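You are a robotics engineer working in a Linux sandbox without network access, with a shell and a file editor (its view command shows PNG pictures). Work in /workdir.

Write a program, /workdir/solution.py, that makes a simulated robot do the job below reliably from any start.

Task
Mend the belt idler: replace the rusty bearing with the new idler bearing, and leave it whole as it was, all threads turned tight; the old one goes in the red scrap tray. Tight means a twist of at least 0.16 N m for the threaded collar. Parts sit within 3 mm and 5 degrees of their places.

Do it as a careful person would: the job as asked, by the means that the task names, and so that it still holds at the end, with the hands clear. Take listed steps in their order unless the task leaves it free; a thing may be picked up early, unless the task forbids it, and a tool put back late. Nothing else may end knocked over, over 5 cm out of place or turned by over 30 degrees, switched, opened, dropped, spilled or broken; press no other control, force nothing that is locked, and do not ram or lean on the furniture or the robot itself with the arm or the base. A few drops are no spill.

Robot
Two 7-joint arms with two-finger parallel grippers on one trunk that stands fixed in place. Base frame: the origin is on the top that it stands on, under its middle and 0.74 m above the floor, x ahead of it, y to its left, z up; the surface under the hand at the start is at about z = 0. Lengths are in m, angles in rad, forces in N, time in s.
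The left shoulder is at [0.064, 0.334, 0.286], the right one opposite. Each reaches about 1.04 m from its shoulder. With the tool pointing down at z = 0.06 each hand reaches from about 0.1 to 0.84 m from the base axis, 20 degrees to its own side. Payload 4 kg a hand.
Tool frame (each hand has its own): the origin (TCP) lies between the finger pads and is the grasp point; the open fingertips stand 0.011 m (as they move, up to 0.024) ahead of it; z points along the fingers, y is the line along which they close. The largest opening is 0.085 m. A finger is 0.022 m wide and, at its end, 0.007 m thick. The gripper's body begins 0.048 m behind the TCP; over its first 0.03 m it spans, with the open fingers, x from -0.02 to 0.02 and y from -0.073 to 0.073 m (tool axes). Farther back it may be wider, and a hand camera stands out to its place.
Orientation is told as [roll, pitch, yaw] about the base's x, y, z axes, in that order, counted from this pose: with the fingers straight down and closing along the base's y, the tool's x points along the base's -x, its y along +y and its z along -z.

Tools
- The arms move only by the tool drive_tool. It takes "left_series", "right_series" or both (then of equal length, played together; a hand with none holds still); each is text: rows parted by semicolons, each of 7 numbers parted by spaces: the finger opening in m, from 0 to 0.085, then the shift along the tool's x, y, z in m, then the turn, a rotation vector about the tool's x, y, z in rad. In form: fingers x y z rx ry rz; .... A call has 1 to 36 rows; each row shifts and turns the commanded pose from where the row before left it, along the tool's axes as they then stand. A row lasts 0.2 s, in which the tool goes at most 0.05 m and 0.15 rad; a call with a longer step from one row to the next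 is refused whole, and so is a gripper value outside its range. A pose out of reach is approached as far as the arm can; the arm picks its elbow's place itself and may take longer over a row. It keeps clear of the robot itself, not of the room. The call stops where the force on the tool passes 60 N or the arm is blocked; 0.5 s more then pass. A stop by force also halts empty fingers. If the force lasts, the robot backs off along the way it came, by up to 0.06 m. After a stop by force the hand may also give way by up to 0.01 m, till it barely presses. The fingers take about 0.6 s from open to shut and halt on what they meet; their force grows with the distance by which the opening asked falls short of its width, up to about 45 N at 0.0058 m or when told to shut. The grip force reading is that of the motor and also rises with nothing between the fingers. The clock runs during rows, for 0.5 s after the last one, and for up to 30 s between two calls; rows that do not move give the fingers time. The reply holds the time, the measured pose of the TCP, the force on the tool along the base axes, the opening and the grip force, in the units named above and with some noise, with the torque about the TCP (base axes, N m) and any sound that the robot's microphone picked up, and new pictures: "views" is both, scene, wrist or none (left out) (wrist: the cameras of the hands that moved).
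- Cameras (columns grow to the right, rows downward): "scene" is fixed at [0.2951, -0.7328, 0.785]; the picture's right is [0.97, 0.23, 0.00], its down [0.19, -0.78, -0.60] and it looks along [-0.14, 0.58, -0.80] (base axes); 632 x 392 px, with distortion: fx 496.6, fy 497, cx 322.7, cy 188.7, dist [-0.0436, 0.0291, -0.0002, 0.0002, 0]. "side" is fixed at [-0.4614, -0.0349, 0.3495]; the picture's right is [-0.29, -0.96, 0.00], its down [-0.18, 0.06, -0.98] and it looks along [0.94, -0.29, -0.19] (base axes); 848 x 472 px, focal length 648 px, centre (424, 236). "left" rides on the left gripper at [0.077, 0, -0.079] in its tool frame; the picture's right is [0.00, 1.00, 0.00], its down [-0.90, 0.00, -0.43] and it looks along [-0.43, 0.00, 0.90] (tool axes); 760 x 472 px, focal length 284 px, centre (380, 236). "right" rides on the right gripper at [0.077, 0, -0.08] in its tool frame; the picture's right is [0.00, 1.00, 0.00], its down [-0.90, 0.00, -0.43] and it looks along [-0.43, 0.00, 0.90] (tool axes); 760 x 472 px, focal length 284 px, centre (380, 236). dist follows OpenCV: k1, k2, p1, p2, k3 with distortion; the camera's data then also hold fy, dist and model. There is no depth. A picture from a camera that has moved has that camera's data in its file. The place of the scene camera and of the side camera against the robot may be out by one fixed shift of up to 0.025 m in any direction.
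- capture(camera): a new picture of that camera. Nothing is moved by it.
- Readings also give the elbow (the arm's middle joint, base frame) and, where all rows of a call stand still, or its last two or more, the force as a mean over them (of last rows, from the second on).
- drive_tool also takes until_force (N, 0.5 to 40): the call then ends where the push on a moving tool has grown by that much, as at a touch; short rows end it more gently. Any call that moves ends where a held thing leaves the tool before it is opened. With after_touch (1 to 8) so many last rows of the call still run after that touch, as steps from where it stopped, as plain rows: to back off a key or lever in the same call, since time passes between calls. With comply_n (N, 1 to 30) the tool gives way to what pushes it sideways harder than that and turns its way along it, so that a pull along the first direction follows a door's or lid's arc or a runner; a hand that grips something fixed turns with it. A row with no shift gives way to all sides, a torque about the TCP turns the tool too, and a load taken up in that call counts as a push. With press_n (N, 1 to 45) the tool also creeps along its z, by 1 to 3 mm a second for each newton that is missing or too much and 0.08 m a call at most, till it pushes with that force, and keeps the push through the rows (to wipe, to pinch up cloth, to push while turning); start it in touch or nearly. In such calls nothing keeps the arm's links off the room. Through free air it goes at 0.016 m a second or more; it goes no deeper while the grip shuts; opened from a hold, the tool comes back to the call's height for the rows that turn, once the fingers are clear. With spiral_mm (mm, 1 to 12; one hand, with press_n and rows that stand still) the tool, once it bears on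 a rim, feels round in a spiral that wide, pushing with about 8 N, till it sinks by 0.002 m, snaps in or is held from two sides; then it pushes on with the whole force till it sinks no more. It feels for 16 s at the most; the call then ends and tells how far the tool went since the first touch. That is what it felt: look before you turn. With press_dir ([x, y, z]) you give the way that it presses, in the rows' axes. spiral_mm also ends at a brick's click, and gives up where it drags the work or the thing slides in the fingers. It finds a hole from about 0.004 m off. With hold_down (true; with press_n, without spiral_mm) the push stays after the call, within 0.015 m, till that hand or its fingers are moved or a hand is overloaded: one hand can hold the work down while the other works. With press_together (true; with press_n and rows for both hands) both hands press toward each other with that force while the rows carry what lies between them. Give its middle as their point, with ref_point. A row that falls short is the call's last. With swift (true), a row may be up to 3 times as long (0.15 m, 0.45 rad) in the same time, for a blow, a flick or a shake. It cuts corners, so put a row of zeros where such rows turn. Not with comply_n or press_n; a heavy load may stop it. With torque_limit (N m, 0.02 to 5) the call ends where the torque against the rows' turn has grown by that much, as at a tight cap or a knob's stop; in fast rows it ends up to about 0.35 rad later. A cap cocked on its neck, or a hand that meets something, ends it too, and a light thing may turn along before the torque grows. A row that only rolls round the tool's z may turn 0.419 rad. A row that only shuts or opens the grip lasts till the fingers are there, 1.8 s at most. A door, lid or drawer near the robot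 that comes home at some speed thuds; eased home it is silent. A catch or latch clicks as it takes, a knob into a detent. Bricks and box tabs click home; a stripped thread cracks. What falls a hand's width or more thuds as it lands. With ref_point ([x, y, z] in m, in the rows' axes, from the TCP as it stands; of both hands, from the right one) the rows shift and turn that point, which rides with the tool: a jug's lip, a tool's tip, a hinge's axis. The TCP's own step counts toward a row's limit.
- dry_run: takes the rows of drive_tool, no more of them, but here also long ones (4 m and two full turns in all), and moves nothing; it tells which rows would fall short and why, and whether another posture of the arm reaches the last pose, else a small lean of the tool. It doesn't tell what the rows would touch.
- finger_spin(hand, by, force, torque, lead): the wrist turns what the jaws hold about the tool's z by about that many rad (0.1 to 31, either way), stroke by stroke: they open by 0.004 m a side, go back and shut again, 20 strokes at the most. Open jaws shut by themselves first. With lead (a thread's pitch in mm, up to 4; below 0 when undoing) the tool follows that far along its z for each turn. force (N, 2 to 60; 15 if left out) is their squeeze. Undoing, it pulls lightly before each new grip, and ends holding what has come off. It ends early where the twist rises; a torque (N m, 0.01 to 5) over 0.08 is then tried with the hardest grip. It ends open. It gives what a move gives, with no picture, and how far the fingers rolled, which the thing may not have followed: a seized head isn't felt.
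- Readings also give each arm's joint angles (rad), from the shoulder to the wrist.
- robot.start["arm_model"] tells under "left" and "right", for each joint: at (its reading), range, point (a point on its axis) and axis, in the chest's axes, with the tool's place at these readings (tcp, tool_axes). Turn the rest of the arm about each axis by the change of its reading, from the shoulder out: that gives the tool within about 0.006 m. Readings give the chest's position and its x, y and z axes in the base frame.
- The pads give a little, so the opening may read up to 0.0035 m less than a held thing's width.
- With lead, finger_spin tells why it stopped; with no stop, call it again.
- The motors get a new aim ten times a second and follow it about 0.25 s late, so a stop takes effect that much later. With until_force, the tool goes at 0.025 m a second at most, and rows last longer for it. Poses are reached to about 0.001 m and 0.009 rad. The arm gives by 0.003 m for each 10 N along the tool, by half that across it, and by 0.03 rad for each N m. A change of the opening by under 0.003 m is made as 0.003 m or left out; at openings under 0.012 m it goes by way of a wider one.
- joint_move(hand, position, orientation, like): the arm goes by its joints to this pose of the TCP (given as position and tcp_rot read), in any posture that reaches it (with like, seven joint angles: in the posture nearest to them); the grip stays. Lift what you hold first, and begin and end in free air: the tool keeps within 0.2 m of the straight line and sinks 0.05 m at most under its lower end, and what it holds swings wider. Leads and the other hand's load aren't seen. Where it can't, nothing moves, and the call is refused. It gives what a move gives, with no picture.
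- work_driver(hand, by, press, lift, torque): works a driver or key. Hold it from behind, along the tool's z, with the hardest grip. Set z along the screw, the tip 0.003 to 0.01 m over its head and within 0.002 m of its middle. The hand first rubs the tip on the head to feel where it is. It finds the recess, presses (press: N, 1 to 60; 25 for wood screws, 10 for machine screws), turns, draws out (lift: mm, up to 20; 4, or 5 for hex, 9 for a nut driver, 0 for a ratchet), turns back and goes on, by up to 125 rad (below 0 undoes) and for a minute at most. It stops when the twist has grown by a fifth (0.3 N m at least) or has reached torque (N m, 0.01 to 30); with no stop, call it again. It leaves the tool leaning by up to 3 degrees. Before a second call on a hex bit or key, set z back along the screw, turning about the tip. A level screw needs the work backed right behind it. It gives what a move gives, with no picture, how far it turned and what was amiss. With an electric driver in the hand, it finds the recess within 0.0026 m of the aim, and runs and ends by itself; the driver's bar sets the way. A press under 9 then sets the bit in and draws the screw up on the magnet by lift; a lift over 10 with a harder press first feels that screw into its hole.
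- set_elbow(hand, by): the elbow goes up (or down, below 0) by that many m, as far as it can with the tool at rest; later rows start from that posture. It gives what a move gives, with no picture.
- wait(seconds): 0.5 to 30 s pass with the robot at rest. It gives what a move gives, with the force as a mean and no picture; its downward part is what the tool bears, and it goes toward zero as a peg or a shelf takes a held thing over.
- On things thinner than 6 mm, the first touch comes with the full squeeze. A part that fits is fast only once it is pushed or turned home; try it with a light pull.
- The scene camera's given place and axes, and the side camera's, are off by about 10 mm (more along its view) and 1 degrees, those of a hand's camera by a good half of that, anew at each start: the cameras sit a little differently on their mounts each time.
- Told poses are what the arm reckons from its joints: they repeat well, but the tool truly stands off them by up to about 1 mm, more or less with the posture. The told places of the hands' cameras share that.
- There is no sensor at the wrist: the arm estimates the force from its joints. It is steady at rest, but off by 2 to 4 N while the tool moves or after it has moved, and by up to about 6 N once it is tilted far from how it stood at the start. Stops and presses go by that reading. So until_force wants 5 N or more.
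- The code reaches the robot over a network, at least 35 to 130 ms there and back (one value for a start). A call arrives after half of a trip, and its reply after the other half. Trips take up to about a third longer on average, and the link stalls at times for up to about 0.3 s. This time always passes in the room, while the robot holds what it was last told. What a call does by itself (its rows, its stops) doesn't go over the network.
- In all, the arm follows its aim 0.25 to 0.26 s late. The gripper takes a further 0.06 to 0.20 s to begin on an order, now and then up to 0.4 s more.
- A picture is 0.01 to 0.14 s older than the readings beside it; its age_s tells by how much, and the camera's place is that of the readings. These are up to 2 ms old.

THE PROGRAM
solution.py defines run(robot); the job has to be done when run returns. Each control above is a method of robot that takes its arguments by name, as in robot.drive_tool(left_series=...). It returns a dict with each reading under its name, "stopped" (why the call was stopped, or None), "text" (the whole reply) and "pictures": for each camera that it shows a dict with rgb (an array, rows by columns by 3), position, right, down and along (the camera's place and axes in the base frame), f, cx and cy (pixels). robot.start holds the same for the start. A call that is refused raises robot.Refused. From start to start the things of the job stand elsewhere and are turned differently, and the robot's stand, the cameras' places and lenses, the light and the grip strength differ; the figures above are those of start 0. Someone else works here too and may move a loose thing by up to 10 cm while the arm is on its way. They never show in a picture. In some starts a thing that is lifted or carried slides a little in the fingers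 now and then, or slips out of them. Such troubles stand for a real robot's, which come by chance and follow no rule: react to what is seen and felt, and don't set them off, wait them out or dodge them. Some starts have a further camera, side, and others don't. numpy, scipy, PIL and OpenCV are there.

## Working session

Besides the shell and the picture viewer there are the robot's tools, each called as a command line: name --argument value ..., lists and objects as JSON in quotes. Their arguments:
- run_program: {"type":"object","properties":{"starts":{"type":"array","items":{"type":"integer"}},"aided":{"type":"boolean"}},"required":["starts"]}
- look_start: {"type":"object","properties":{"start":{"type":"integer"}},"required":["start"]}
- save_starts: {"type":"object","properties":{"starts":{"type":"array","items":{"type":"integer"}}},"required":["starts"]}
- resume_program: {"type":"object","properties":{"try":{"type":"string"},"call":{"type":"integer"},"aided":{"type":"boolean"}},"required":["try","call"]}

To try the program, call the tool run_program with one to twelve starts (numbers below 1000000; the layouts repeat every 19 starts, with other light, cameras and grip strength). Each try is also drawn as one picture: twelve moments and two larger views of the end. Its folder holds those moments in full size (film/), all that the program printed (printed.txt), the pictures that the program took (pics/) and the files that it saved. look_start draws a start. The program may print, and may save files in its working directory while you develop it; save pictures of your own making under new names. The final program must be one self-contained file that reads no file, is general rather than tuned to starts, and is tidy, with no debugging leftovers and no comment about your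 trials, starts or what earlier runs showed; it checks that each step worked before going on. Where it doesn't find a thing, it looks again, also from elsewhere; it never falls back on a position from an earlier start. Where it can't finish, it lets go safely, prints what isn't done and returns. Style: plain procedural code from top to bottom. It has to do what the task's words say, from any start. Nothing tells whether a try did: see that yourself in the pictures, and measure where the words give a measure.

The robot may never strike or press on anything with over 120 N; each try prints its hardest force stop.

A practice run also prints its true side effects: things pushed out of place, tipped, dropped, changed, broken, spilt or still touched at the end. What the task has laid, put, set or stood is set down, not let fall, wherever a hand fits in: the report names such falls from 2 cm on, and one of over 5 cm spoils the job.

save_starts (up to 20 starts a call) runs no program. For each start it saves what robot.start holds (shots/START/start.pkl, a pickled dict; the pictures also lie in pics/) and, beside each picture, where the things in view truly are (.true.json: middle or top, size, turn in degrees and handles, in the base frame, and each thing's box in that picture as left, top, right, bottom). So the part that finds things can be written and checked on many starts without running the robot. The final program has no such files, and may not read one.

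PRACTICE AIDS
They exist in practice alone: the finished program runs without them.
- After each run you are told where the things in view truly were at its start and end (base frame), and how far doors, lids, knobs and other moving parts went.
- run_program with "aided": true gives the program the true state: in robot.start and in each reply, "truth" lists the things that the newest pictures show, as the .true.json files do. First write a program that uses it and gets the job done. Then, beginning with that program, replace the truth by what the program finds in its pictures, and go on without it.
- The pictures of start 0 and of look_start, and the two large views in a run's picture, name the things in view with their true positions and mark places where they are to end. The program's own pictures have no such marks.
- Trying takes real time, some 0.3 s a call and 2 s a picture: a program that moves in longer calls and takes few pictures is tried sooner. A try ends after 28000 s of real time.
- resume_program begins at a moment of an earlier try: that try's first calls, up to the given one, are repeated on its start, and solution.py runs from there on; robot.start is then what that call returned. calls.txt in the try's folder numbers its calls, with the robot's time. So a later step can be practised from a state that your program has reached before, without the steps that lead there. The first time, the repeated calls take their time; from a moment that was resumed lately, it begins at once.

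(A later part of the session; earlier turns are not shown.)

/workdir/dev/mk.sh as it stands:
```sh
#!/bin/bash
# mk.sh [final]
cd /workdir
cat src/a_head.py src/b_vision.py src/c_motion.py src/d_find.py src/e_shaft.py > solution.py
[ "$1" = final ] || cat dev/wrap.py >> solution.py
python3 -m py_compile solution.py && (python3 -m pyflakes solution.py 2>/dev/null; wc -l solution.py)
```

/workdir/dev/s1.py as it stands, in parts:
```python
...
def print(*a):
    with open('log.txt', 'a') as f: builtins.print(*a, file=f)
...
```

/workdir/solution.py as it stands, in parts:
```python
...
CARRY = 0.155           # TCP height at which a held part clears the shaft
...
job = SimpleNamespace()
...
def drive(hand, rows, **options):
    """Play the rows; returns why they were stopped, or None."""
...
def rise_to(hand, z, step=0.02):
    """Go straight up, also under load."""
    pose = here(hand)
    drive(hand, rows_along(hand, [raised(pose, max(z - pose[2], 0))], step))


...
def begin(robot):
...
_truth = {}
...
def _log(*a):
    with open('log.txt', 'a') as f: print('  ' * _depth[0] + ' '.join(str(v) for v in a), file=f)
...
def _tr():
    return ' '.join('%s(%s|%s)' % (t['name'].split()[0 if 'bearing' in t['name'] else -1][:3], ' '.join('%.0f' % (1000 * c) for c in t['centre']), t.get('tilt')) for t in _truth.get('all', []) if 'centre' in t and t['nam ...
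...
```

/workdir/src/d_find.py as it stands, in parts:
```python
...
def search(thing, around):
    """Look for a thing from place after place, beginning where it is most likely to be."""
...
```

run_program --starts '[10,0,13,4]' --aided true

```text
start 10: the program ran to its end; ended at 369 s after 238 calls; force stops 4, the hardest at 63 N; side effects: none; picture: runs/018_start10/film.png
truly, at the start (base frame, m): idler bearing middle [0.328, 0.054, 0.008], turned 138.0 degrees; idler pulley middle [0.18, 0.06, 0.064], turned -90.0 degrees; idler bearing middle [0.18, 0.06, 0.08], turned -90.0 degrees; threaded collar middle [0.18, 0.06, 0.095], turned -90.0 degrees; grease cap middle [0.18, 0.06, 0.111], turned -90.0 degrees; red scrap tray top [0.316, -0.126, 0.004], turned -86.0 degrees; leaflet middle [0.501, -0.013, 0.133], turned -88.0 degrees; scrap tray middle [0.316, -0.126, 0.014], turned -86.0 degrees
truly, at the end (base frame, m): idler bearing middle [0.328, 0.054, 0.008], turned 138.0 degrees; bearing spacer middle [0.259, 0.017, 0.008], turned -155.0 degrees; idler pulley middle [0.303, 0.149, 0.016], turned -27.0 degrees; idler bearing middle [0.303, 0.149, 0.032], turned -27.0 degrees; threaded collar middle [0.083, 0.092, 0.007], turned 156.0 degrees; grease cap middle [0.179, -0.029, 0.008], turned -108.0 degrees; rusty bearing middle [0.18, 0.06, 0.059], turned -95.0 degrees; red scrap tray top [0.316, -0.126, 0.004], turned -86.0 degrees; scrap tray middle [0.316, -0.126, 0.014], turned -86.0 degrees; leaflet middle [0.501, -0.013, 0.133], turned -88.0 degrees
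Stopped, as the rusty bearing does not come off. Not done: strip the shaft, scrap the rusty bearing, build up the idler.

start 0: the program ran to its end; ended at 816 s after 659 calls; force stops 0; side effects: none; picture: runs/018_start0/film.png
truly, at the start (base frame, m): idler bearing middle [0.354, -0.392, 0.008], turned 55.0 degrees; idler pulley middle [0.226, -0.255, 0.064], turned -45.0 degrees; idler bearing middle [0.226, -0.255, 0.08], turned -45.0 degrees; threaded collar middle [0.226, -0.255, 0.095], turned -45.0 degrees; grease cap middle [0.226, -0.255, 0.111], turned -45.0 degrees; rusty bearing middle [0.226, -0.255, 0.048], turned -45.0 degrees; red scrap tray top [0.301, -0.197, 0.004], turned -62.0 degrees; leaflet middle [0.376, 0.016, 0.133], turned -43.0 degrees; scrap tray middle [0.301, -0.197, 0.014], turned -62.0 degrees
truly, at the end (base frame, m): idler bearing middle [0.226, -0.255, 0.048], turned 0.0 degrees; idler pulley middle [0.226, -0.255, 0.064], turned 49.0 degrees; idler bearing middle [0.226, -0.255, 0.08], turned 46.0 degrees; threaded collar middle [0.226, -0.255, 0.095], turned -110.0 degrees; grease cap middle [0.226, -0.255, 0.111], turned -46.0 degrees; rusty bearing middle [0.305, -0.196, 0.012], turned 46.0 degrees; red scrap tray top [0.301, -0.197, 0.004], turned -62.0 degrees; scrap tray middle [0.301, -0.197, 0.014], turned -62.0 degrees; leaflet middle [0.376, 0.016, 0.133], turned -43.0 degrees

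start 13: the program ran to its end; ended at 586 s after 409 calls; force stops 0; side effects: none; picture: runs/018_start13/film.png
truly, at the start (base frame, m): idler bearing middle [0.212, 0.03, 0.008], turned 80.0 degrees; idler pulley middle [0.18, 0.06, 0.064], turned -90.0 degrees; idler bearing middle [0.18, 0.06, 0.08], turned -90.0 degrees; threaded collar middle [0.18, 0.06, 0.095], turned -90.0 degrees; grease cap middle [0.18, 0.06, 0.111], turned -90.0 degrees; red scrap tray top [0.305, -0.131, 0.004], turned 100.0 degrees; leaflet middle [0.494, 0.049, 0.133], turned -92.0 degrees; scrap tray middle [0.305, -0.131, 0.014], turned 100.0 degrees
truly, at the end (base frame, m): idler bearing middle [0.18, 0.06, 0.048], turned -4.0 degrees; idler pulley middle [0.18, 0.06, 0.064], turned -95.0 degrees; idler bearing middle [0.18, 0.06, 0.08], turned -95.0 degrees; threaded collar middle [0.18, 0.06, 0.095], turned -161.0 degrees; grease cap middle [0.18, 0.06, 0.111], turned -91.0 degrees; rusty bearing middle [0.305, -0.118, 0.012], turned 2.0 degrees; red scrap tray top [0.305, -0.131, 0.004], turned 100.0 degrees; scrap tray middle [0.305, -0.131, 0.014], turned 100.0 degrees; leaflet middle [0.494, 0.049, 0.133], turned -92.0 degrees

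start 4: the program ran to its end; ended at 719 s after 502 calls; force stops 0; side effects: none; picture: runs/018_start4/film.png
truly, at the start (base frame, m): idler bearing middle [0.39, -0.238, 0.008], turned -131.0 degrees; idler pulley middle [0.226, -0.255, 0.064], turned -45.0 degrees; idler bearing middle [0.226, -0.255, 0.08], turned -45.0 degrees; threaded collar middle [0.226, -0.255, 0.095], turned -45.0 degrees; grease cap middle [0.226, -0.255, 0.111], turned -45.0 degrees; red scrap tray top [0.389, -0.488, 0.004], turned -45.0 degrees; scrap tray middle [0.389, -0.488, 0.014], turned -45.0 degrees; leaflet middle [0.511, -0.129, 0.133], turned -39.0 degrees
truly, at the end (base frame, m): idler bearing middle [0.226, -0.255, 0.048], turned -112.0 degrees; idler pulley middle [0.226, -0.255, 0.064], turned -42.0 degrees; idler bearing middle [0.226, -0.255, 0.08], turned -43.0 degrees; threaded collar middle [0.226, -0.255, 0.095], turned -110.0 degrees; grease cap middle [0.226, -0.255, 0.111], turned -46.0 degrees; rusty bearing middle [0.379, -0.476, 0.012], turned -113.0 degrees; red scrap tray top [0.389, -0.488, 0.004], turned -45.0 degrees; leaflet middle [0.511, -0.129, 0.133], turned -39.0 degrees; scrap tray middle [0.389, -0.488, 0.014], turned -45.0 degrees
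```

```bash
cd /workdir; cat > dev/lg.py <<'EOF'
import sys,re
# lg.py run [from-pattern] [n] [width]
L=open('/workdir/runs/%s/log.txt'%sys.argv[1]).read().split('\n')
i=0
if len(sys.argv)>2 and sys.argv[2]!='-': i=next(k for k,l in enumerate(L) if re.search(sys.argv[2],l))
n=int(sys.argv[3]) if len(sys.argv)>3 else 60
w=int(sys.argv[4]) if len(sys.argv)>4 else 150
for l in L[i:i+n]:
    l=l.replace("{'until_force': 8}",'uf').replace('the force on the tool changed by as much as was as','STOP').replace('   ',' ')
    if ' pic ' in l or '< over_shaft' in l: l=l[:24]
    print(l[:w])
EOF
python3 dev/lg.py 018_start10 '> remove rusty' 90 170
```

```text
> remove rusty
  > probe rusty
  > over_shaft rusty 0.0180
  #166 r t253 181.3 61.5 154.6 y-1.86 l-0.00 w3.1 F -1 -1 -1 T-0.11 o17.7/0  
  #167 r t254 180.7 60.7 155.5 y-1.86 l-0.00 w3.1 F 0 0 -1 T-0.15 o17.7/0  
  < over_shaft True idl(
  #168 r t258 181.0 60.2 80.5 y-1.86 l-0.00 w3.1 F 1 0 3 T0.04 o17.7/0 uf STOP  
  #169 r t260 181.3 60.6 80.5 y-1.86 l0.00 w3.1 F -1 -0 0 T-0.08 o17.7/0 uf STOP  
  < probe 0.0400 idl(328 54 8|0) bea(259 17 8|0) pul(303 149 16|0) idl(303 149 32|0) col(83 92 7|0) cap(179 -29 8|0) tra(316 -126 14|0)
  #170 r t260 181.4 60.3 83.9 y-1.86 l0.00 w3.1 F -1 -0 -0 T-0.05 o17.7/0  
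  #171 r t262 181.4 60.3 83.9 y-1.85 l0.00 w3.1 F -1 0 1 T-0.08 o51.5/0  
  #172 r t263 180.2 60.7 65.4 y-1.86 l-0.00 w3.1 F 0 1 0 T-0.14 o51.5/0 uf 
  #173 r t265 180.5 60.5 66.3 y-1.86 l0.00 w3.1 F 0 0 0 T-0.24 o34.8/44  
  #174 r t269 180.0 58.7 91.3 y-1.86 l-0.01 w3.1 F -3 -3 -5 T-0.52 o14.3/43  the force on the tool passed its limit at 62 N (th  
  #175 r t271 180.1 58.8 91.5 y-1.86 l-0.01 w3.1 F -0 1 0 T-0.19 o51.2/0  
  #176 r t272 179.9 59.3 147.5 y-1.86 l-0.01 w3.1 F 1 1 -0 T-0.30 o51.2/0  
  > probe rusty
  > over_shaft rusty 0.0180
  #178 r t274 180.6 60.3 154.4 y-1.86 l-0.00 w3.1 F -1 -0 -1 T-0.23 o17.9/0  
  #179 r t274 180.8 60.3 154.5 y-1.85 l0.00 w3.1 F -0 -0 -0 T-0.08 o17.9/0  
  < over_shaft True idl(
  #180 r t279 181.1 61.2 84.9 y-1.85 l0.00 w3.1 F -0 0 0 T-0.23 o17.9/0 uf STOP  
  #181 r t280 181.0 61.2 84.9 y-1.85 l0.00 w3.1 F 1 0 0 T-0.37 o17.9/0 uf STOP  
  < probe 0.0444 idl(328 54 8|0) bea(259 17 8|0) pul(303 149 16|0) idl(303 149 32|0) col(83 92 7|0) cap(179 -29 8|0) tra(316 -126 14|0)
  #182 r t281 180.8 61.0 87.6 y-1.86 l0.00 w3.1 F -1 -1 -1 T-0.34 o17.9/0  
  #183 r t282 180.8 61.1 87.6 y-1.86 l0.00 w3.1 F -0 -1 -1 T-0.33 o51.2/0  
  #184 r t284 181.3 60.1 71.4 y-1.85 l0.00 w3.1 F 0 0 0 T-0.14 o51.2/0 uf 
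  #185 r t285 181.1 60.3 71.4 y-1.85 l0.00 w3.1 F -1 1 0 T-0.07 o34.3/44  
  #186 r t288 179.9 58.6 92.5 y-1.86 l-0.02 w3.1 F -1 -2 -5 T-0.43 o14.3/44  the force on the tool passed its limit at 62 N (th  
  #187 r t290 180.0 58.7 92.6 y-1.86 l-0.02 w3.1 F -0 -0 -0 T-0.24 o51.2/0  
  #188 r t292 179.4 59.2 149.0 y-1.86 l-0.02 w3.1 F -1 1 -0 T-0.33 o51.2/0  
  > probe rusty
  > over_shaft rusty 0.0180
  #190 r t293 180.8 61.3 154.2 y-1.86 l0.00 w3.1 F -1 0 1 T-0.27 o17.9/0  
  #191 r t294 181.7 60.5 155.2 y-1.86 l0.00 w3.1 F -0 -0 0 T-0.18 o17.9/0  
  < over_shaft True idl(
  #192 r t298 181.0 59.9 86.9 y-1.86 l-0.00 w3.1 F -0 1 1 T-0.06 o17.9/0 uf STOP  
  #193 r t300 181.0 60.1 86.6 y-1.86 l-0.01 w3.1 F -1 0 1 T-0.12 o17.9/0 uf STOP  
  < probe 0.0461 idl(328 54 8|0) bea(259 17 8|0) pul(303 149 16|0) idl(303 149 32|0) col(83 92 7|0) cap(179 -29 8|0) tra(316 -126 14|0)
  #194 r t301 180.9 59.7 89.4 y-1.86 l-0.00 w3.1 F -1 2 -0 T-0.31 o17.9/0  
  #195 r t302 181.0 59.8 89.4 y-1.86 l-0.00 w3.1 F -1 2 -0 T-0.27 o51.2/0  
  #196 r t303 181.1 60.6 72.6 y-1.86 l-0.00 w3.1 F 0 0 -0 T-0.14 o51.2/0 uf 
  #197 r t305 180.7 60.6 72.6 y-1.86 l-0.00 w3.1 F 0 1 1 T-0.08 o34.3/44  
  #198 r t309 180.1 58.8 95.1 y-1.86 l-0.02 w3.1 F 0 -2 -5 T-0.35 o14.3/44  the force on the tool passed its limit at 63 N (th  
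  #199 r t311 180.1 58.9 95.2 y-1.86 l-0.02 w3.1 F -0 1 0 T-0.25 o51.2/0  
  #200 r t312 179.1 58.8 146.9 y-1.86 l-0.02 w3.1 F -0 0 -0 T-0.32 o51.2/0  
  > probe rusty
  > over_shaft rusty 0.0180
  #202 r t314 180.8 60.7 154.4 y-1.85 l0.00 w3.1 F 0 0 1 T-0.40 o17.9/0  
  #203 r t314 181.8 59.9 155.3 y-1.86 l0.00 w3.1 F 0 -0 -0 T-0.25 o17.9/0  
  < over_shaft True idl(
  #204 r t319 180.9 60.1 88.8 y-1.86 l0.00 w3.1 F 0 -1 0 T-0.14 o17.9/0 uf STOP  
  #205 r t320 180.9 60.2 88.8 y-1.86 l0.00 w3.1 F 1 0 1 T-0.11 o17.9/0 uf STOP  
  < probe 0.0483 idl(328 54 8|0) bea(259 17 8|0) pul(303 149 16|0) idl(303 149 32|0) col(83 92 7|0) cap(179 -29 8|0) tra(316 -126 14|0)
  #206 r t321 180.8 59.7 91.7 y-1.86 l0.00 w3.1 F 1 1 -1 T-0.28 o17.9/0  
  #207 r t322 180.8 59.8 91.7 y-1.86 l0.00 w3.1 F 1 1 -1 T-0.26 o51.2/0  
  #208 r t324 181.1 60.7 74.8 y-1.86 l-0.00 w3.1 F -0 1 2 T-0.10 o51.2/0 uf 
  #209 r t325 180.7 60.8 74.9 y-1.86 l-0.00 w3.1 F -1 2 1 T-0.08 o34.3/44  
  #210 r t328 180.2 58.8 94.9 y-1.86 l-0.01 w3.1 F -1 -2 -4 T-0.24 o14.3/44  the force on the tool passed its limit at 63 N (th  
  #211 r t330 180.3 58.9 95.0 y-1.86 l-0.01 w3.1 F 1 1 0 T-0.15 o51.2/0  
  #212 r t332 180.6 60.2 149.1 y-1.86 l-0.01 w3.1 F -0 1 -1 T-0.17 o51.2/0  
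  > probe rusty
  > over_shaft rusty 0.0180
  #214 r t333 180.6 59.8 154.7 y-1.86 l-0.00 w3.1 F 1 0 -0 T-0.16 o17.9/0  
  #215 r t334 181.4 60.9 154.3 y-1.86 l-0.00 w3.1 F 1 -0 -0 T-0.19 o17.9/0  
  < over_shaft True idl(
  #216 r t338 180.9 61.3 89.7 y-1.85 l0.01 w3.1 F 0 0 1 T-0.27 o17.9/0 uf STOP  
  #217 r t340 181.0 61.4 89.2 y-1.85 l0.01 w3.1 F -1 2 -0 T-0.29 o17.9/0 uf STOP  
  < probe 0.0487 idl(328 54 8|0) bea(259 17 8|0) pul(303 149 16|0) idl(303 149 32|0) col(83 92 7|0) cap(179 -29 8|0) tra(316 -126 14|0)
  #218 r t340 181.1 61.0 91.7 y-1.85 l0.01 w3.1 F -1 0 -0 T-0.40 o17.9/0  
  #219 r t342 181.0 61.0 91.6 y-1.85 l0.00 w3.1 F -0 -0 -0 T-0.17 o51.2/0  
  #220 r t343 180.8 61.0 76.1 y-1.86 l-0.00 w3.1 F -0 0 0 T-0.03 o51.2/0 uf 
  #221 r t345 180.8 61.0 76.2 y-1.86 l0.00 w3.1 F -0 -0 0 T-0.16 o34.3/44  
  #222 r t347 180.7 60.1 101.6 y-1.87 l0.00 w3.1 F 0 -0 0 T-0.28 o14.3/29  the held thing left the tool; the commanded pose i  
  #223 r t348 180.7 60.1 101.6 y-1.87 l0.00 w3.1 F 0 -0 0 T-0.17 o51.2/0  
  #224 r t349 180.5 60.2 155.8 y-1.86 l0.00 w3.1 F 0 1 -1 T-0.16 o51.2/0  
  > probe rusty
  > over_shaft rusty 0.0180
  #226 r t350 180.9 61.4 154.2 y-1.87 l0.00 w3.1 F -1 -0 0 T-0.11 o17.9/0  
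  #227 r t351 181.0 59.3 155.2 y-1.85 l0.00 w3.1 F -1 1 1 T-0.14 o17.9/0  
  < over_shaft True idl(
  #228 r t356 181.1 59.3 90.4 y-1.85 l-0.00 w3.1 F 0 0 -0 T-0.07 o17.9/0 uf STOP  
  #229 r t357 181.3 59.8 90.4 y-1.85 l0.00 w3.1 F 0 1 0 T-0.24 o17.9/0 uf STOP  
  < probe 0.0499 idl(328 54 8|0) bea(259 17 8|0) pul(303 149 16|0) idl(303 149 32|0) col(83 92 7|0) cap(179 -29 8|0) tra(316 -126 14|0)
  #230 r t358 181.0 59.6 93.8 y-1.85 l0.00 w3.1 F 1 2 1 T-0.16 o17.9/0  
  #231 r t359 181.2 59.6 93.5 y-1.85 l-0.01 w3.1 F 0 2 0 T-0.17 o51.2/0  
  #232 r t360 180.9 60.9 75.7 y-1.85 l0.00 w3.0 F -1 1 -0 T-0.19 o51.2/0 uf 
  #233 r t362 180.8 61.2 76.0 y-1.86 l0.00 w3.0 F -1 0 -0 T-0.08 o34.3/44  
  #234 r t364 181.0 61.3 106.6 y-1.86 l0.01 w3.1 F 1 -1 0 T-0.01 o14.3/44  the held thing left the tool; the commanded pose i  
  #235 r t365 180.9 61.3 106.6 y-1.86 l0.01 w3.1 F 0 -1 0 T-0.11 o51.2/0  
```

```bash
cd /workdir && for r in 018_start0 018_start13 018_start4; do python3 dev/lg.py $r '> remove rusty' 15 130 | tail -7; done; grep -n -i "rus" dev/e[3-8].py | head -20; grep -l rus runs/00*/printed.txt runs/01[0-3]*/printed.txt
```

```text
  < probe 0.0398 idl(354 -392 8|0) bea(264 -303 8|0) pul(51 -193 16|0) idl(52 -193 32|0) col(240 -80 7|0) cap(175 -325 8|0) rus(22
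  #271 l t386 227.1 -256.2 83.4 y1.84 l0.00 w3.2 F 2 -0 0 T0.02 o18.3/0  
  #272 l t386 227.1 -256.2 83.3 y1.84 l0.00 w3.2 F 1 -1 2 T0.09 o51.5/0  
  #273 l t388 226.6 -255.2 65.2 y1.85 l0.00 w3.2 F -1 0 3 T0.10 o51.5/0 uf 
  #274 l t390 226.7 -255.3 65.4 y1.85 l0.00 w3.2 F -2 0 2 T0.09 o34.3/45  
  #275 l t395 226.6 -255.2 155.5 y1.85 l0.00 w3.2 F -0 -1 -0 T0.00 o34.3/44  
  > park left rusty
  < probe 0.0397 idl(212 30 8|0) bea(266 150 8|0) pul(64 120 16|0) idl(64 120 32|0) col(280 77 7|0) cap(149 -23 8|0) tra(305 -131 
  #170 r t254 179.6 58.5 83.5 y-1.85 l0.00 w3.2 F -0 -0 -2 T-0.05 o17.7/0  
  #171 r t255 179.5 58.5 83.5 y-1.85 l0.00 w3.2 F -0 -1 -2 T-0.05 o51.7/0  
  #172 r t256 179.3 58.7 65.5 y-1.86 l-0.00 w3.2 F -0 0 -1 T-0.11 o51.7/0 uf 
  #173 r t257 179.5 58.7 65.8 y-1.86 l-0.00 w3.2 F 2 -2 1 T-0.10 o34.7/44  
  #174 r t262 179.4 58.8 154.8 y-1.86 l-0.00 w3.2 F -0 -1 -2 T-0.03 o34.7/44  
  > park right rusty
  < probe 0.0397 idl(390 -238 8|0) bea(283 -252 8|0) pul(259 -146 16|0) idl(259 -146 32|0) col(320 -285 7|0) cap(305 -212 8|0) rus
  #226 l t339 226.8 -254.9 83.5 y1.84 l0.01 w2.8 F 0 0 -1 T-0.12 o18.5/0  
  #227 l t341 226.8 -255.0 83.4 y1.84 l0.01 w2.8 F 0 0 -1 T-0.12 o51.5/0  
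  #228 l t342 226.0 -254.7 65.4 y1.84 l-0.00 w2.8 F -2 1 1 T-0.13 o51.5/0 uf 
  #229 l t343 226.1 -254.6 65.6 y1.84 l-0.00 w2.8 F -2 1 1 T-0.08 o34.8/41  
  #230 l t349 227.2 -254.9 155.4 y1.84 l-0.01 w2.9 F -1 2 -2 T-0.21 o34.3/41  
  > park left rusty
dev/e5.py:35:    take(h,0.069,0.05,R,'rus')
dev/e7.py:9:    tr('rusty')
dev/e7.py:13:        rel(h,[(0,0,-0.001)],'pull%d'%i); tr('rusty')
dev/e7.py:14:    go(h,[X,Y,0.09],R,step=0.003); tr('rusty')
dev/e7.py:15:    go(h,[X,Y,0.15],R,step=0.004); tr('rusty')
dev/e8.py:23:    rel(h,[(0,0,-0.003)]*5,'pull'); tr('rusty')
dev/e8.py:24:    rel(h,[(0,0,-0.001,0.15)]*4,'twist'); tr('rusty')
dev/e8.py:25:    rel(h,[(0,0,-0.001,-0.15)]*4,'twist'); tr('rusty')
dev/e8.py:26:    rel(h,[(0,0,-0.005)]*3,'pull'); tr('rusty')
dev/e8.py:27:    rel(h,[(0,0,-0.005)]*3,'pull'); tr('rusty')
dev/e8.py:28:    go(h,[X,Y,0.155],R,step=0.005); tr('rusty')
runs/007_start10/printed.txt
runs/008_start10/printed.txt
```

```bash
cd /workdir && cat dev/e7.py | head -18; for r in 009 010 011; do echo == $r; cut -c1-150 runs/${r}_start10/printed.txt | head -44; done
```

```text
def run(robot):
    init(robot)
    h='right'
    R=rot_of([0,0,1.2])
    X,Y=0.1808,0.060
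    go(h,[X,Y,0.15],R,op=0.05,quiet=True)
    go(h,[X,Y,0.08],R,quiet=True)
    go(h,[X,Y,0.058],R,step=0.002,until_force=6)
    tr('rusty')
    go(h,[X,Y,0.0675],R)
    grip(h,0)
    for i in range(22):
        rel(h,[(0,0,-0.001)],'pull%d'%i); tr('rusty')
    go(h,[X,Y,0.09],R,step=0.003); tr('rusty')
    go(h,[X,Y,0.15],R,step=0.004); tr('rusty')
    snap(h,'r0')
    go(h,[0.316,-0.126,0.15],R,quiet=True)
    go(h,[0.316,-0.126,0.045],R,quiet=True)
== 009
go [       t307.1 [180.7  60.4  64. ] [-0.002 -0.004  1.204] Ft [-0.2  1.1 -0.5] Tz -0.17 op 0.0499 0.1 stopped in row 11 (right hand): the force on t
       [([0.18, 0.06, 0.052], 0)]
go [       t307.9 [181.   59.7  67.7] [0.    0.005 1.196] Ft [-1.5  0.8  0.8] Tz -0.24 op 0.0499 0.0  
grip       t309.6 [180.6  59.9  67.7] [0.002 0.005 1.196] Ft [-1.8  3.3  0.9] Tz -0.22 op 0.0348 43.1  
pull0      t310.4 [180.6  59.9  67.7] [0.002 0.005 1.196] Ft [-2.5  3.7  0.8] Tz -0.25 op 0.0348 43.5  
       [([0.18, 0.06, 0.052], 0)]
pull1      t311.1 [180.6  59.9  67.7] [0.002 0.005 1.196] Ft [-3.2  3.9  3.3] Tz -0.25 op 0.0348 43.4  
       [([0.18, 0.06, 0.052], 0)]
pull2      t311.9 [180.6  59.9  67.7] [0.002 0.005 1.196] Ft [-3.8  4.1  5.8] Tz -0.24 op 0.0348 43.9  
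       [([0.18, 0.06, 0.052], 0)]
pull3      t312.7 [180.6  59.9  67.7] [0.004 0.005 1.196] Ft [-4.4  3.9  8. ] Tz -0.22 op 0.0348 43.3  
       [([0.18, 0.06, 0.052], 0)]
pull4      t313.5 [180.6  59.9  67.7] [0.004 0.005 1.196] Ft [-4.5  2.7 10.2] Tz -0.24 op 0.0348 43.1  
       [([0.18, 0.06, 0.052], 0)]
pull5      t314.2 [180.6  59.9  67.7] [0.004 0.005 1.196] Ft [-5.7  4.3 12.8] Tz -0.22 op 0.0348 43.3  
       [([0.18, 0.06, 0.052], 0)]
pull6      t315.0 [180.6  59.9  67.8] [0.003 0.007 1.195] Ft [-5.8  3.  15. ] Tz -0.24 op 0.0348 43.0  
       [([0.18, 0.06, 0.052], 0)]
pull7      t315.8 [180.7  59.8  67.8] [0.003 0.007 1.195] Ft [-6.1  3.1 16.9] Tz -0.21 op 0.0348 43.2  
       [([0.18, 0.06, 0.052], 0)]
pull8      t316.6 [180.7  59.8  67.9] [0.003 0.007 1.195] Ft [-7.   3.2 19.4] Tz -0.24 op 0.0348 42.9  
       [([0.18, 0.06, 0.052], 0)]
pull9      t317.3 [180.6  59.6  68.3] [0.003 0.009 1.195] Ft [-6.9  3.4 19.8] Tz -0.27 op 0.0348 43.1  
       [([0.18, 0.06, 0.052], 0)]
pull10     t318.1 [180.6  59.4  68.8] [0.005 0.009 1.194] Ft [-6.7  3.6 20.1] Tz -0.27 op 0.0348 43.6  
       [([0.18, 0.06, 0.052], 0)]
pull11     t318.9 [180.5  59.3  69.7] [0.005 0.011 1.196] Ft [-5.5  3.2 23. ] Tz -0.34 op 0.0348 43.3  
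       [([0.18, 0.06, 0.053], 0)]
pull12     t319.7 [180.5  59.3  70.7] [0.005 0.011 1.196] Ft [-4.9  2.8 23.3] Tz -0.36 op 0.0348 43.5  
       [([0.18, 0.06, 0.053], 0)]
pull13     t320.4 [180.5  59.2  71.8] [0.005 0.011 1.194] Ft [-4.5  2.5 23.8] Tz -0.43 op 0.0348 43.7  
       [([0.18, 0.06, 0.054], 0)]
pull14     t321.2 [180.6  59.   73. ] [0.005 0.011 1.194] Ft [-3.9  1.9 24.4] Tz -0.4 op 0.0348 43.6  
       [([0.18, 0.06, 0.054], 0)]
pull15     t322.0 [180.5  58.8  74.2] [0.005 0.011 1.194] Ft [-3.7  1.7 22.4] Tz -0.32 op 0.0348 43.7  
       [([0.18, 0.06, 0.055], 0)]
pull16     t322.8 [180.5  58.8  74.4] [0.005 0.011 1.194] Ft [-4.3  1.7 23.9] Tz -0.31 op 0.0348 43.4  
       [([0.18, 0.06, 0.055], 0)]
pull17     t323.6 [180.5  58.6  75.7] [0.005 0.011 1.194] Ft [-4.3  1.9 23.5] Tz -0.31 op 0.0348 43.1  
       [([0.18, 0.06, 0.055], 0)]
pull18     t324.3 [180.4  58.5  76.8] [0.005 0.011 1.194] Ft [-5.2  2.  23.7] Tz -0.41 op 0.0348 43.5  
       [([0.18, 0.06, 0.056], 1)]
pull19     t325.1 [180.6  58.6  78.1] [0.005 0.013 1.194] Ft [-4.3  2.4 23.7] Tz -0.37 op 0.0348 44.0  
       [([0.18, 0.06, 0.056], 1)]
== 010
grip       t305.9 [180.9  60.6  88.4] [-0.002 -0.003  1.195] Ft [ 0.7  3.1 -0.2] Tz -0.29 op 0.0143 43.5  
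shaft1     t307.3 [180.9  60.6  88.4] [ 0.    -0.003  1.195] Ft [-5.1  4.9 19.7] Tz -0.25 op 0.0143 43.9  
shaft2     t308.5 [181.   60.5  88.4] [ 0.003 -0.003  1.197] Ft [-8.6  4.9 33.4] Tz -0.11 op 0.0143 43.8  
shaft3     t309.7 [181.   60.5  88.4] [ 0.005 -0.003  1.197] Ft [-12.9   6.2  48.3] Tz -0.09 op 0.0143 43.7  
shaft4     t310.9 [181.   60.5  88.4] [ 0.005 -0.003  1.197] Ft [-0.1  2.3  0.1] Tz -0.45 op 0.0143 44.2 stopped in row 1 (right hand): the force on t
grip       t312.1 [181.1  60.5  88.4] [ 0.005 -0.003  1.197] Ft [-0.   0.5  0.4] Tz -0.15 op 0.0499 0.1  
grip       t315.0 [180.6  60.2  66.5] [0.002 0.    1.208] Ft [-0.2  2.1  0. ] Tz -0.08 op 0.0348 43.5  
pull       t316.6 [180.6  59.4  71.7] [0.002 0.005 1.206] Ft [-4.5  3.1 22.7] Tz -0.28 op 0.0348 43.4  
       [([0.18, 0.06, 0.054], 0)]
twist      t317.9 [180.2  59.7  78.2] [-0.005  0.002  0.607] Ft [-1.4  4.4 17.4] Tz -0.3 op 0.0348 43.5  
       [([0.18, 0.06, 0.06], 0)]
twist      t319.3 [180.6  59.5  83.6] [-0.002  0.005  1.202] Ft [-1.5  3.6 18.3] Tz -0.28 op 0.0348 43.6  
       [([0.18, 0.06, 0.065], 0)]
pull       t320.5 [180.5  59.3  96.4] [0.    0.005 1.204] Ft [-3.1  3.7 24.1] Tz -0.44 op 0.0348 43.5  
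       [([0.18, 0.06, 0.078], 0)]
pull       t322.4 [180.9  60.1 119.2] [-0.003  0.     1.204] Ft [-1.4  0.   1. ] Tz -0.18 op 0.0348 43.8  
       [([0.181, 0.061, 0.099], 0)]
go [       t324.6 [180.8  60.  155.1] [-0.003  0.     1.203] Ft [-0.5 -1.3  0.7] Tz -0.34 op 0.0348 43.5  
       [([0.18, 0.061, 0.135], 0)]
go [       t330.7 [ 315.6 -125.7   31.8] [ 0.002 -0.002  1.202] Ft [-0.9  0.2 -0.2] Tz -0.14 op 0.0348 44.0 stopped in row 8 (right hand): the force o
grip       t331.7 [ 315.5 -125.7   31.8] [ 0.002 -0.002  1.202] Ft [-1.2  0.2  0.1] Tz -0.12 op 0.0499 0.1  
grip       t338.7 [328.6  54.8  25.9] [-0.002 -0.004  1.201] Ft [-0.  -0.6 -1.4] Tz -0.23 op 0.0348 43.6  
go [       t344.2 [180.8  60.1 117.2] [0.    0.    1.199] Ft [-0.8  0.4  1.5] Tz -0.2 op 0.0348 43.8  
ins        t346.1 [180.5  60.4 110.5] [0.    0.    1.201] Ft [-2.2  0.7  2.9] Tz 0.15 op 0.0348 44.0 stopped in row 6 (right hand): the force on the t
       [([0.18, 0.06, 0.093], 0), ([0.159, -0.068, 0.032], 0)]
ins2       t347.2 [180.8  60.6 109.5] [ 0.    -0.002  1.201] Ft [ 0.3  1.5 -8.9] Tz 0.1 op 0.0348 44.3  
       [([0.18, 0.06, 0.092], 0), ([0.159, -0.068, 0.032], 0)]
ins3       t348.4 [181.   60.9 107.6] [ 0.    -0.005  1.201] Ft [  1.8  -0.4 -17.5] Tz 0.08 op 0.0348 44.1  
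       [([0.18, 0.06, 0.09], 0), ([0.159, -0.068, 0.032], 0)]
grip       t350.0 [181.   60.9 107.5] [ 0.    -0.003  1.201] Ft [-0.3 -0.1  0.7] Tz 0.1 op 0.0447 0.0  
       [([0.18, 0.06, 0.09], 0), ([0.159, -0.068, 0.032], 0)]
grip       t352.3 [181.   59.2 126.2] [0.002 0.005 1.201] Ft [-0.4  2.2 -1. ] Tz -0.15 op 0.0179 0.1  
push       t354.4 [180.8  60.8 121.3] [-0.005 -0.006  1.201] Ft [  2.8  -0.1 -19.8] Tz -0.13 op 0.0179 1.0  
       [([0.18, 0.06, 0.089], 0), ([0.159, -0.068, 0.032], 0)]
push       t355.8 [180.7  61.  108.3] [-0.007 -0.005  1.201] Ft [  3.2  -2.9 -26. ] Tz 0.01 op 0.0185 1.9  
       [([0.18, 0.06, 0.076], 0), ([0.159, -0.068, 0.032], 0)]
push       t357.2 [180.7  61.   91.9] [-0.005 -0.005  1.201] Ft [  4.4  -1.6 -27.5] Tz -0.12 op 0.0185 2.1  
       [([0.18, 0.06, 0.06], 0), ([0.159, -0.068, 0.032], 0)]
push       t358.5 [180.7  60.9  80.1] [-0.005 -0.003  1.203] Ft [  7.8  -0.9 -37.1] Tz -0.1 op 0.0187 3.7  
       [([0.18, 0.06, 0.048], 0), ([0.159, -0.068, 0.032], 0)]
push       t359.8 [180.4  60.8  80.3] [-0.007  0.002  1.201] Ft [ 1.4 -1.1 -2.4] Tz -0.14 op 0.0151 0.6 stopped in row 4 (right hand): the force on th
       [([0.18, 0.06, 0.048], 0), ([0.159, -0.068, 0.032], 0)]
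grip       t366.5 [279.4 -16.1  25.9] [-0.004  0.007  1.201] Ft [-1.   0.8 -0.3] Tz -0.19 op 0.0208 44.0  
go [       t371.6 [181.6  60.4 116.8] [-0.002 -0.003  1.201] Ft [-0.6  0.2  0.4] Tz -0.17 op 0.0208 43.7  
== 011
grip       t395.6 [180.8  60.6  72.2] [ 0.000e+00 -1.000e-03  1.199e+00] Ft [ 0.5  0.9 -0.2] Tz -0.01 op 0.0751 0.0  
topb       t401.0 [180.3  60.4 112.6] [-0.002  0.004  1.205] Ft [-0.6 -0.5 -1. ] Tz -0.11 op 0.0177 0.1 stopped in row 13 (right hand): the force on t
       [([0.18, 0.06, 0.048], 0), ([0.18, 0.06, 0.08], 0)]
grip       t407.9 [330.2 121.2  25.6] [0.    0.004 1.197] Ft [-0.   0.8 -0.1] Tz -0.2 op 0.0291 43.3  
go [       t413.0 [180.   59.4 142.1] [0.    0.002 1.703] Ft [-0.3  0.2  0.2] Tz 0.05 op 0.0 31.1  
collar     t414.7 [180.4  59.1 136. ] [0.    0.002 1.703] Ft [ 0.6  0.8 -0.2] Tz -0.15 op 0.0 31.1 stopped in row 6 (right hand): the force on the too
        [([0.33, 0.121, 0.007], 124.0, 0)]
pre        t415.5 [180.4  59.1 136. ] [0.    0.    1.703] Ft [ 1.5  0.8 -4.5] Tz -0.16 op 0.0 31.1  
        [([0.33, 0.121, 0.007], 124.0, 0)]
turn0      t418.2 [181.2  60.1 136.1] [-0.004  0.007 -1.508] Ft [ 0.6  0.2 -3.4] Tz -0.12 op 0.0 31.8  
        [([0.33, 0.121, 0.007], 124.0, 0)]
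back       t422.3 [179.7  60.4 134.4] [ 0.    -0.003  1.698] Ft [-1.6 -0.5  0.1] Tz -0.08 op 0.04 0.1  
shut       t423.7 [178.5  59.8 136.2] [ 0.    -0.005  1.698] Ft [ 1.1 -0.1 -4.5] Tz -0.32 op 0.0 35.4  
turn1      t428.1 [180.3  59.9 136.1] [ 0.004  0.005 -1.508] Ft [-0.9 -0.7 -3. ] Tz -0.29 op 0.0 35.3  
        [([0.33, 0.121, 0.007], 124.0, 0)]
back       t432.6 [179.3  59.7 134. ] [ 0.003 -0.002  1.693] Ft [ 0.6 -1.3  0.8] Tz -0.21 op 0.04 0.1  
shut       t433.8 [179.9  59.3 136.1] [ 0.003 -0.002  1.702] Ft [ 0.4 -0.2 -5.1] Tz -0.33 op 0.0 35.4  
turn2      t436.5 [180.1  59.8 136.1] [-0.005  0.009 -1.51 ] Ft [-0.8 -0.7 -4.9] Tz -0.13 op 0.0 35.8  
        [([0.33, 0.121, 0.007], 124.0, 0)]
back       t440.3 [180.6  59.6 134.3] [ 0.005 -0.005  1.698] Ft [-0.1  0.7 -0.2] Tz -0.08 op 0.04 0.0  
shut       t441.4 [180.6  59.5 133.9] [ 0.002 -0.003  1.695] Ft [-0.9 -2.  -0.3] Tz -0.08 op 0.006 43.5  
turn3      t442.9 [179.   60.4 136.3] [0.006 0.003 0.991] Ft [ 0.7  1.4 -0.5] Tz -0.08 op 0.0 35.2 stopped in row 2 (right hand): the held thing left 
        [([0.33, 0.121, 0.007], 124.0, 0)]
```

```bash
cd /workdir && sed -n 170,176p runs/018_start10/calls.txt | cut -c1-150; cat > dev/x1.py <<'EOF'
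def _run(robot):
    begin(robot)
    h = job.main = job.active = 'right'
    job.jaws[h] = 0
    _log(_tr())
    for k in range(6):
        s = 1 if k % 2 else -1
        n = 4 if k == 0 else 8 if k < 5 else 4
        for j in range(n // 4):
            drive(h, [[0, 0, -0.0012, 0, 0, s * 0.4]] * 4)
            _log([(t['centre'], t['yaw'], t['tilt']) for t in _truth['all'] if 'rusty' in t['name']])
    rise_to(h, CARRY)
    _log([(t['centre'], t['yaw'], t['tilt']) for t in _truth['all'] if 'rusty' in t['name']])
EOF
dev/mk.sh; cat dev/x1.py >> solution.py
```

```text
170 260.5 s drive_tool
171 261.7 s drive_tool
172 263.3 s drive_tool
173 264.8 s drive_tool
174 268.6 s drive_tool
175 270.6 s drive_tool
176 272.0 s drive_tool
997 solution.py
```

resume_program --try "018_start10" --call 173 --aided true

```text
start 10: the program ran to its end; ended at 283 s after 11 calls; force stops 0; side effects: id worn is still touched; picture: runs/019_start10/film.png
truly, at the start (base frame, m): idler bearing middle [0.328, 0.054, 0.008], turned 138.0 degrees; idler pulley middle [0.18, 0.06, 0.064], turned -90.0 degrees; idler bearing middle [0.18, 0.06, 0.08], turned -90.0 degrees; threaded collar middle [0.18, 0.06, 0.095], turned -90.0 degrees; grease cap middle [0.18, 0.06, 0.111], turned -90.0 degrees; red scrap tray top [0.316, -0.126, 0.004], turned -86.0 degrees; leaflet middle [0.501, -0.013, 0.133], turned -88.0 degrees; scrap tray middle [0.316, -0.126, 0.014], turned -86.0 degrees
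truly, at the end (base frame, m): idler bearing middle [0.328, 0.054, 0.008], turned 138.0 degrees; bearing spacer middle [0.259, 0.017, 0.008], turned -155.0 degrees; idler pulley middle [0.303, 0.149, 0.016], turned -27.0 degrees; idler bearing middle [0.303, 0.149, 0.032], turned -27.0 degrees; threaded collar middle [0.083, 0.092, 0.007], turned 156.0 degrees; grease cap middle [0.179, -0.029, 0.008], turned -108.0 degrees; rusty bearing middle [0.181, 0.061, 0.138], turned -96.0 degrees; red scrap tray top [0.316, -0.126, 0.004], turned -86.0 degrees; scrap tray middle [0.316, -0.126, 0.014], turned -86.0 degrees; leaflet middle [0.501, -0.013, 0.133], turned -88.0 degrees
```

```bash
cd /workdir && python3 dev/lg.py 019_start10 - 30
```

```text
#1 r t266 181.4 59.8 68.9 y-0.26 l0.00 w3.9 F -1 -2 -7 T-0.25 o34.3/44  
[]
#2 r t268 180.2 60.1 72.0 y-1.86 l-0.00 w3.3 F -2 -2 -12 T-0.08 o34.3/44  
[]
#3 r t270 180.2 60.5 78.2 y2.82 l-0.00 w2.2 F -0 -4 -9 T-0.13 o34.3/44  
[]
#4 r t272 180.7 60.0 82.2 y-1.86 l0.00 w2.9 F -3 -1 -9 T-0.27 o34.3/44  
[]
#5 r t273 181.3 59.9 88.0 y-0.26 l0.00 w3.7 F -3 -1 -6 T-0.34 o34.3/44  
[]
#6 r t275 180.5 59.5 90.8 y-1.86 l0.00 w2.9 F -1 -1 -11 T-0.35 o34.3/44  
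[]
#7 r t277 179.9 60.4 97.1 y2.82 l0.00 w2.2 F 2 -3 -9 T0.09 o34.3/44  
[]
#8 r t278 180.5 60.3 101.3 y-1.86 l-0.00 w2.9 F -4 -1 -9 T-0.19 o34.3/44  
[]
#9 r t280 181.3 60.2 107.7 y-0.26 l-0.01 w3.7 F -3 -2 -8 T-0.35 o34.3/43  
[]
#10 r t281 180.2 60.0 112.3 y-1.87 l0.00 w2.9 F -1 0 -7 T-0.33 o34.3/44  
[]
#11 r t283 181.1 60.7 157.0 y-1.86 l0.00 w3.0 F -0 1 -2 T-0.12 o34.3/44  
[]
real 278.2831506729126 clock 282.6
```

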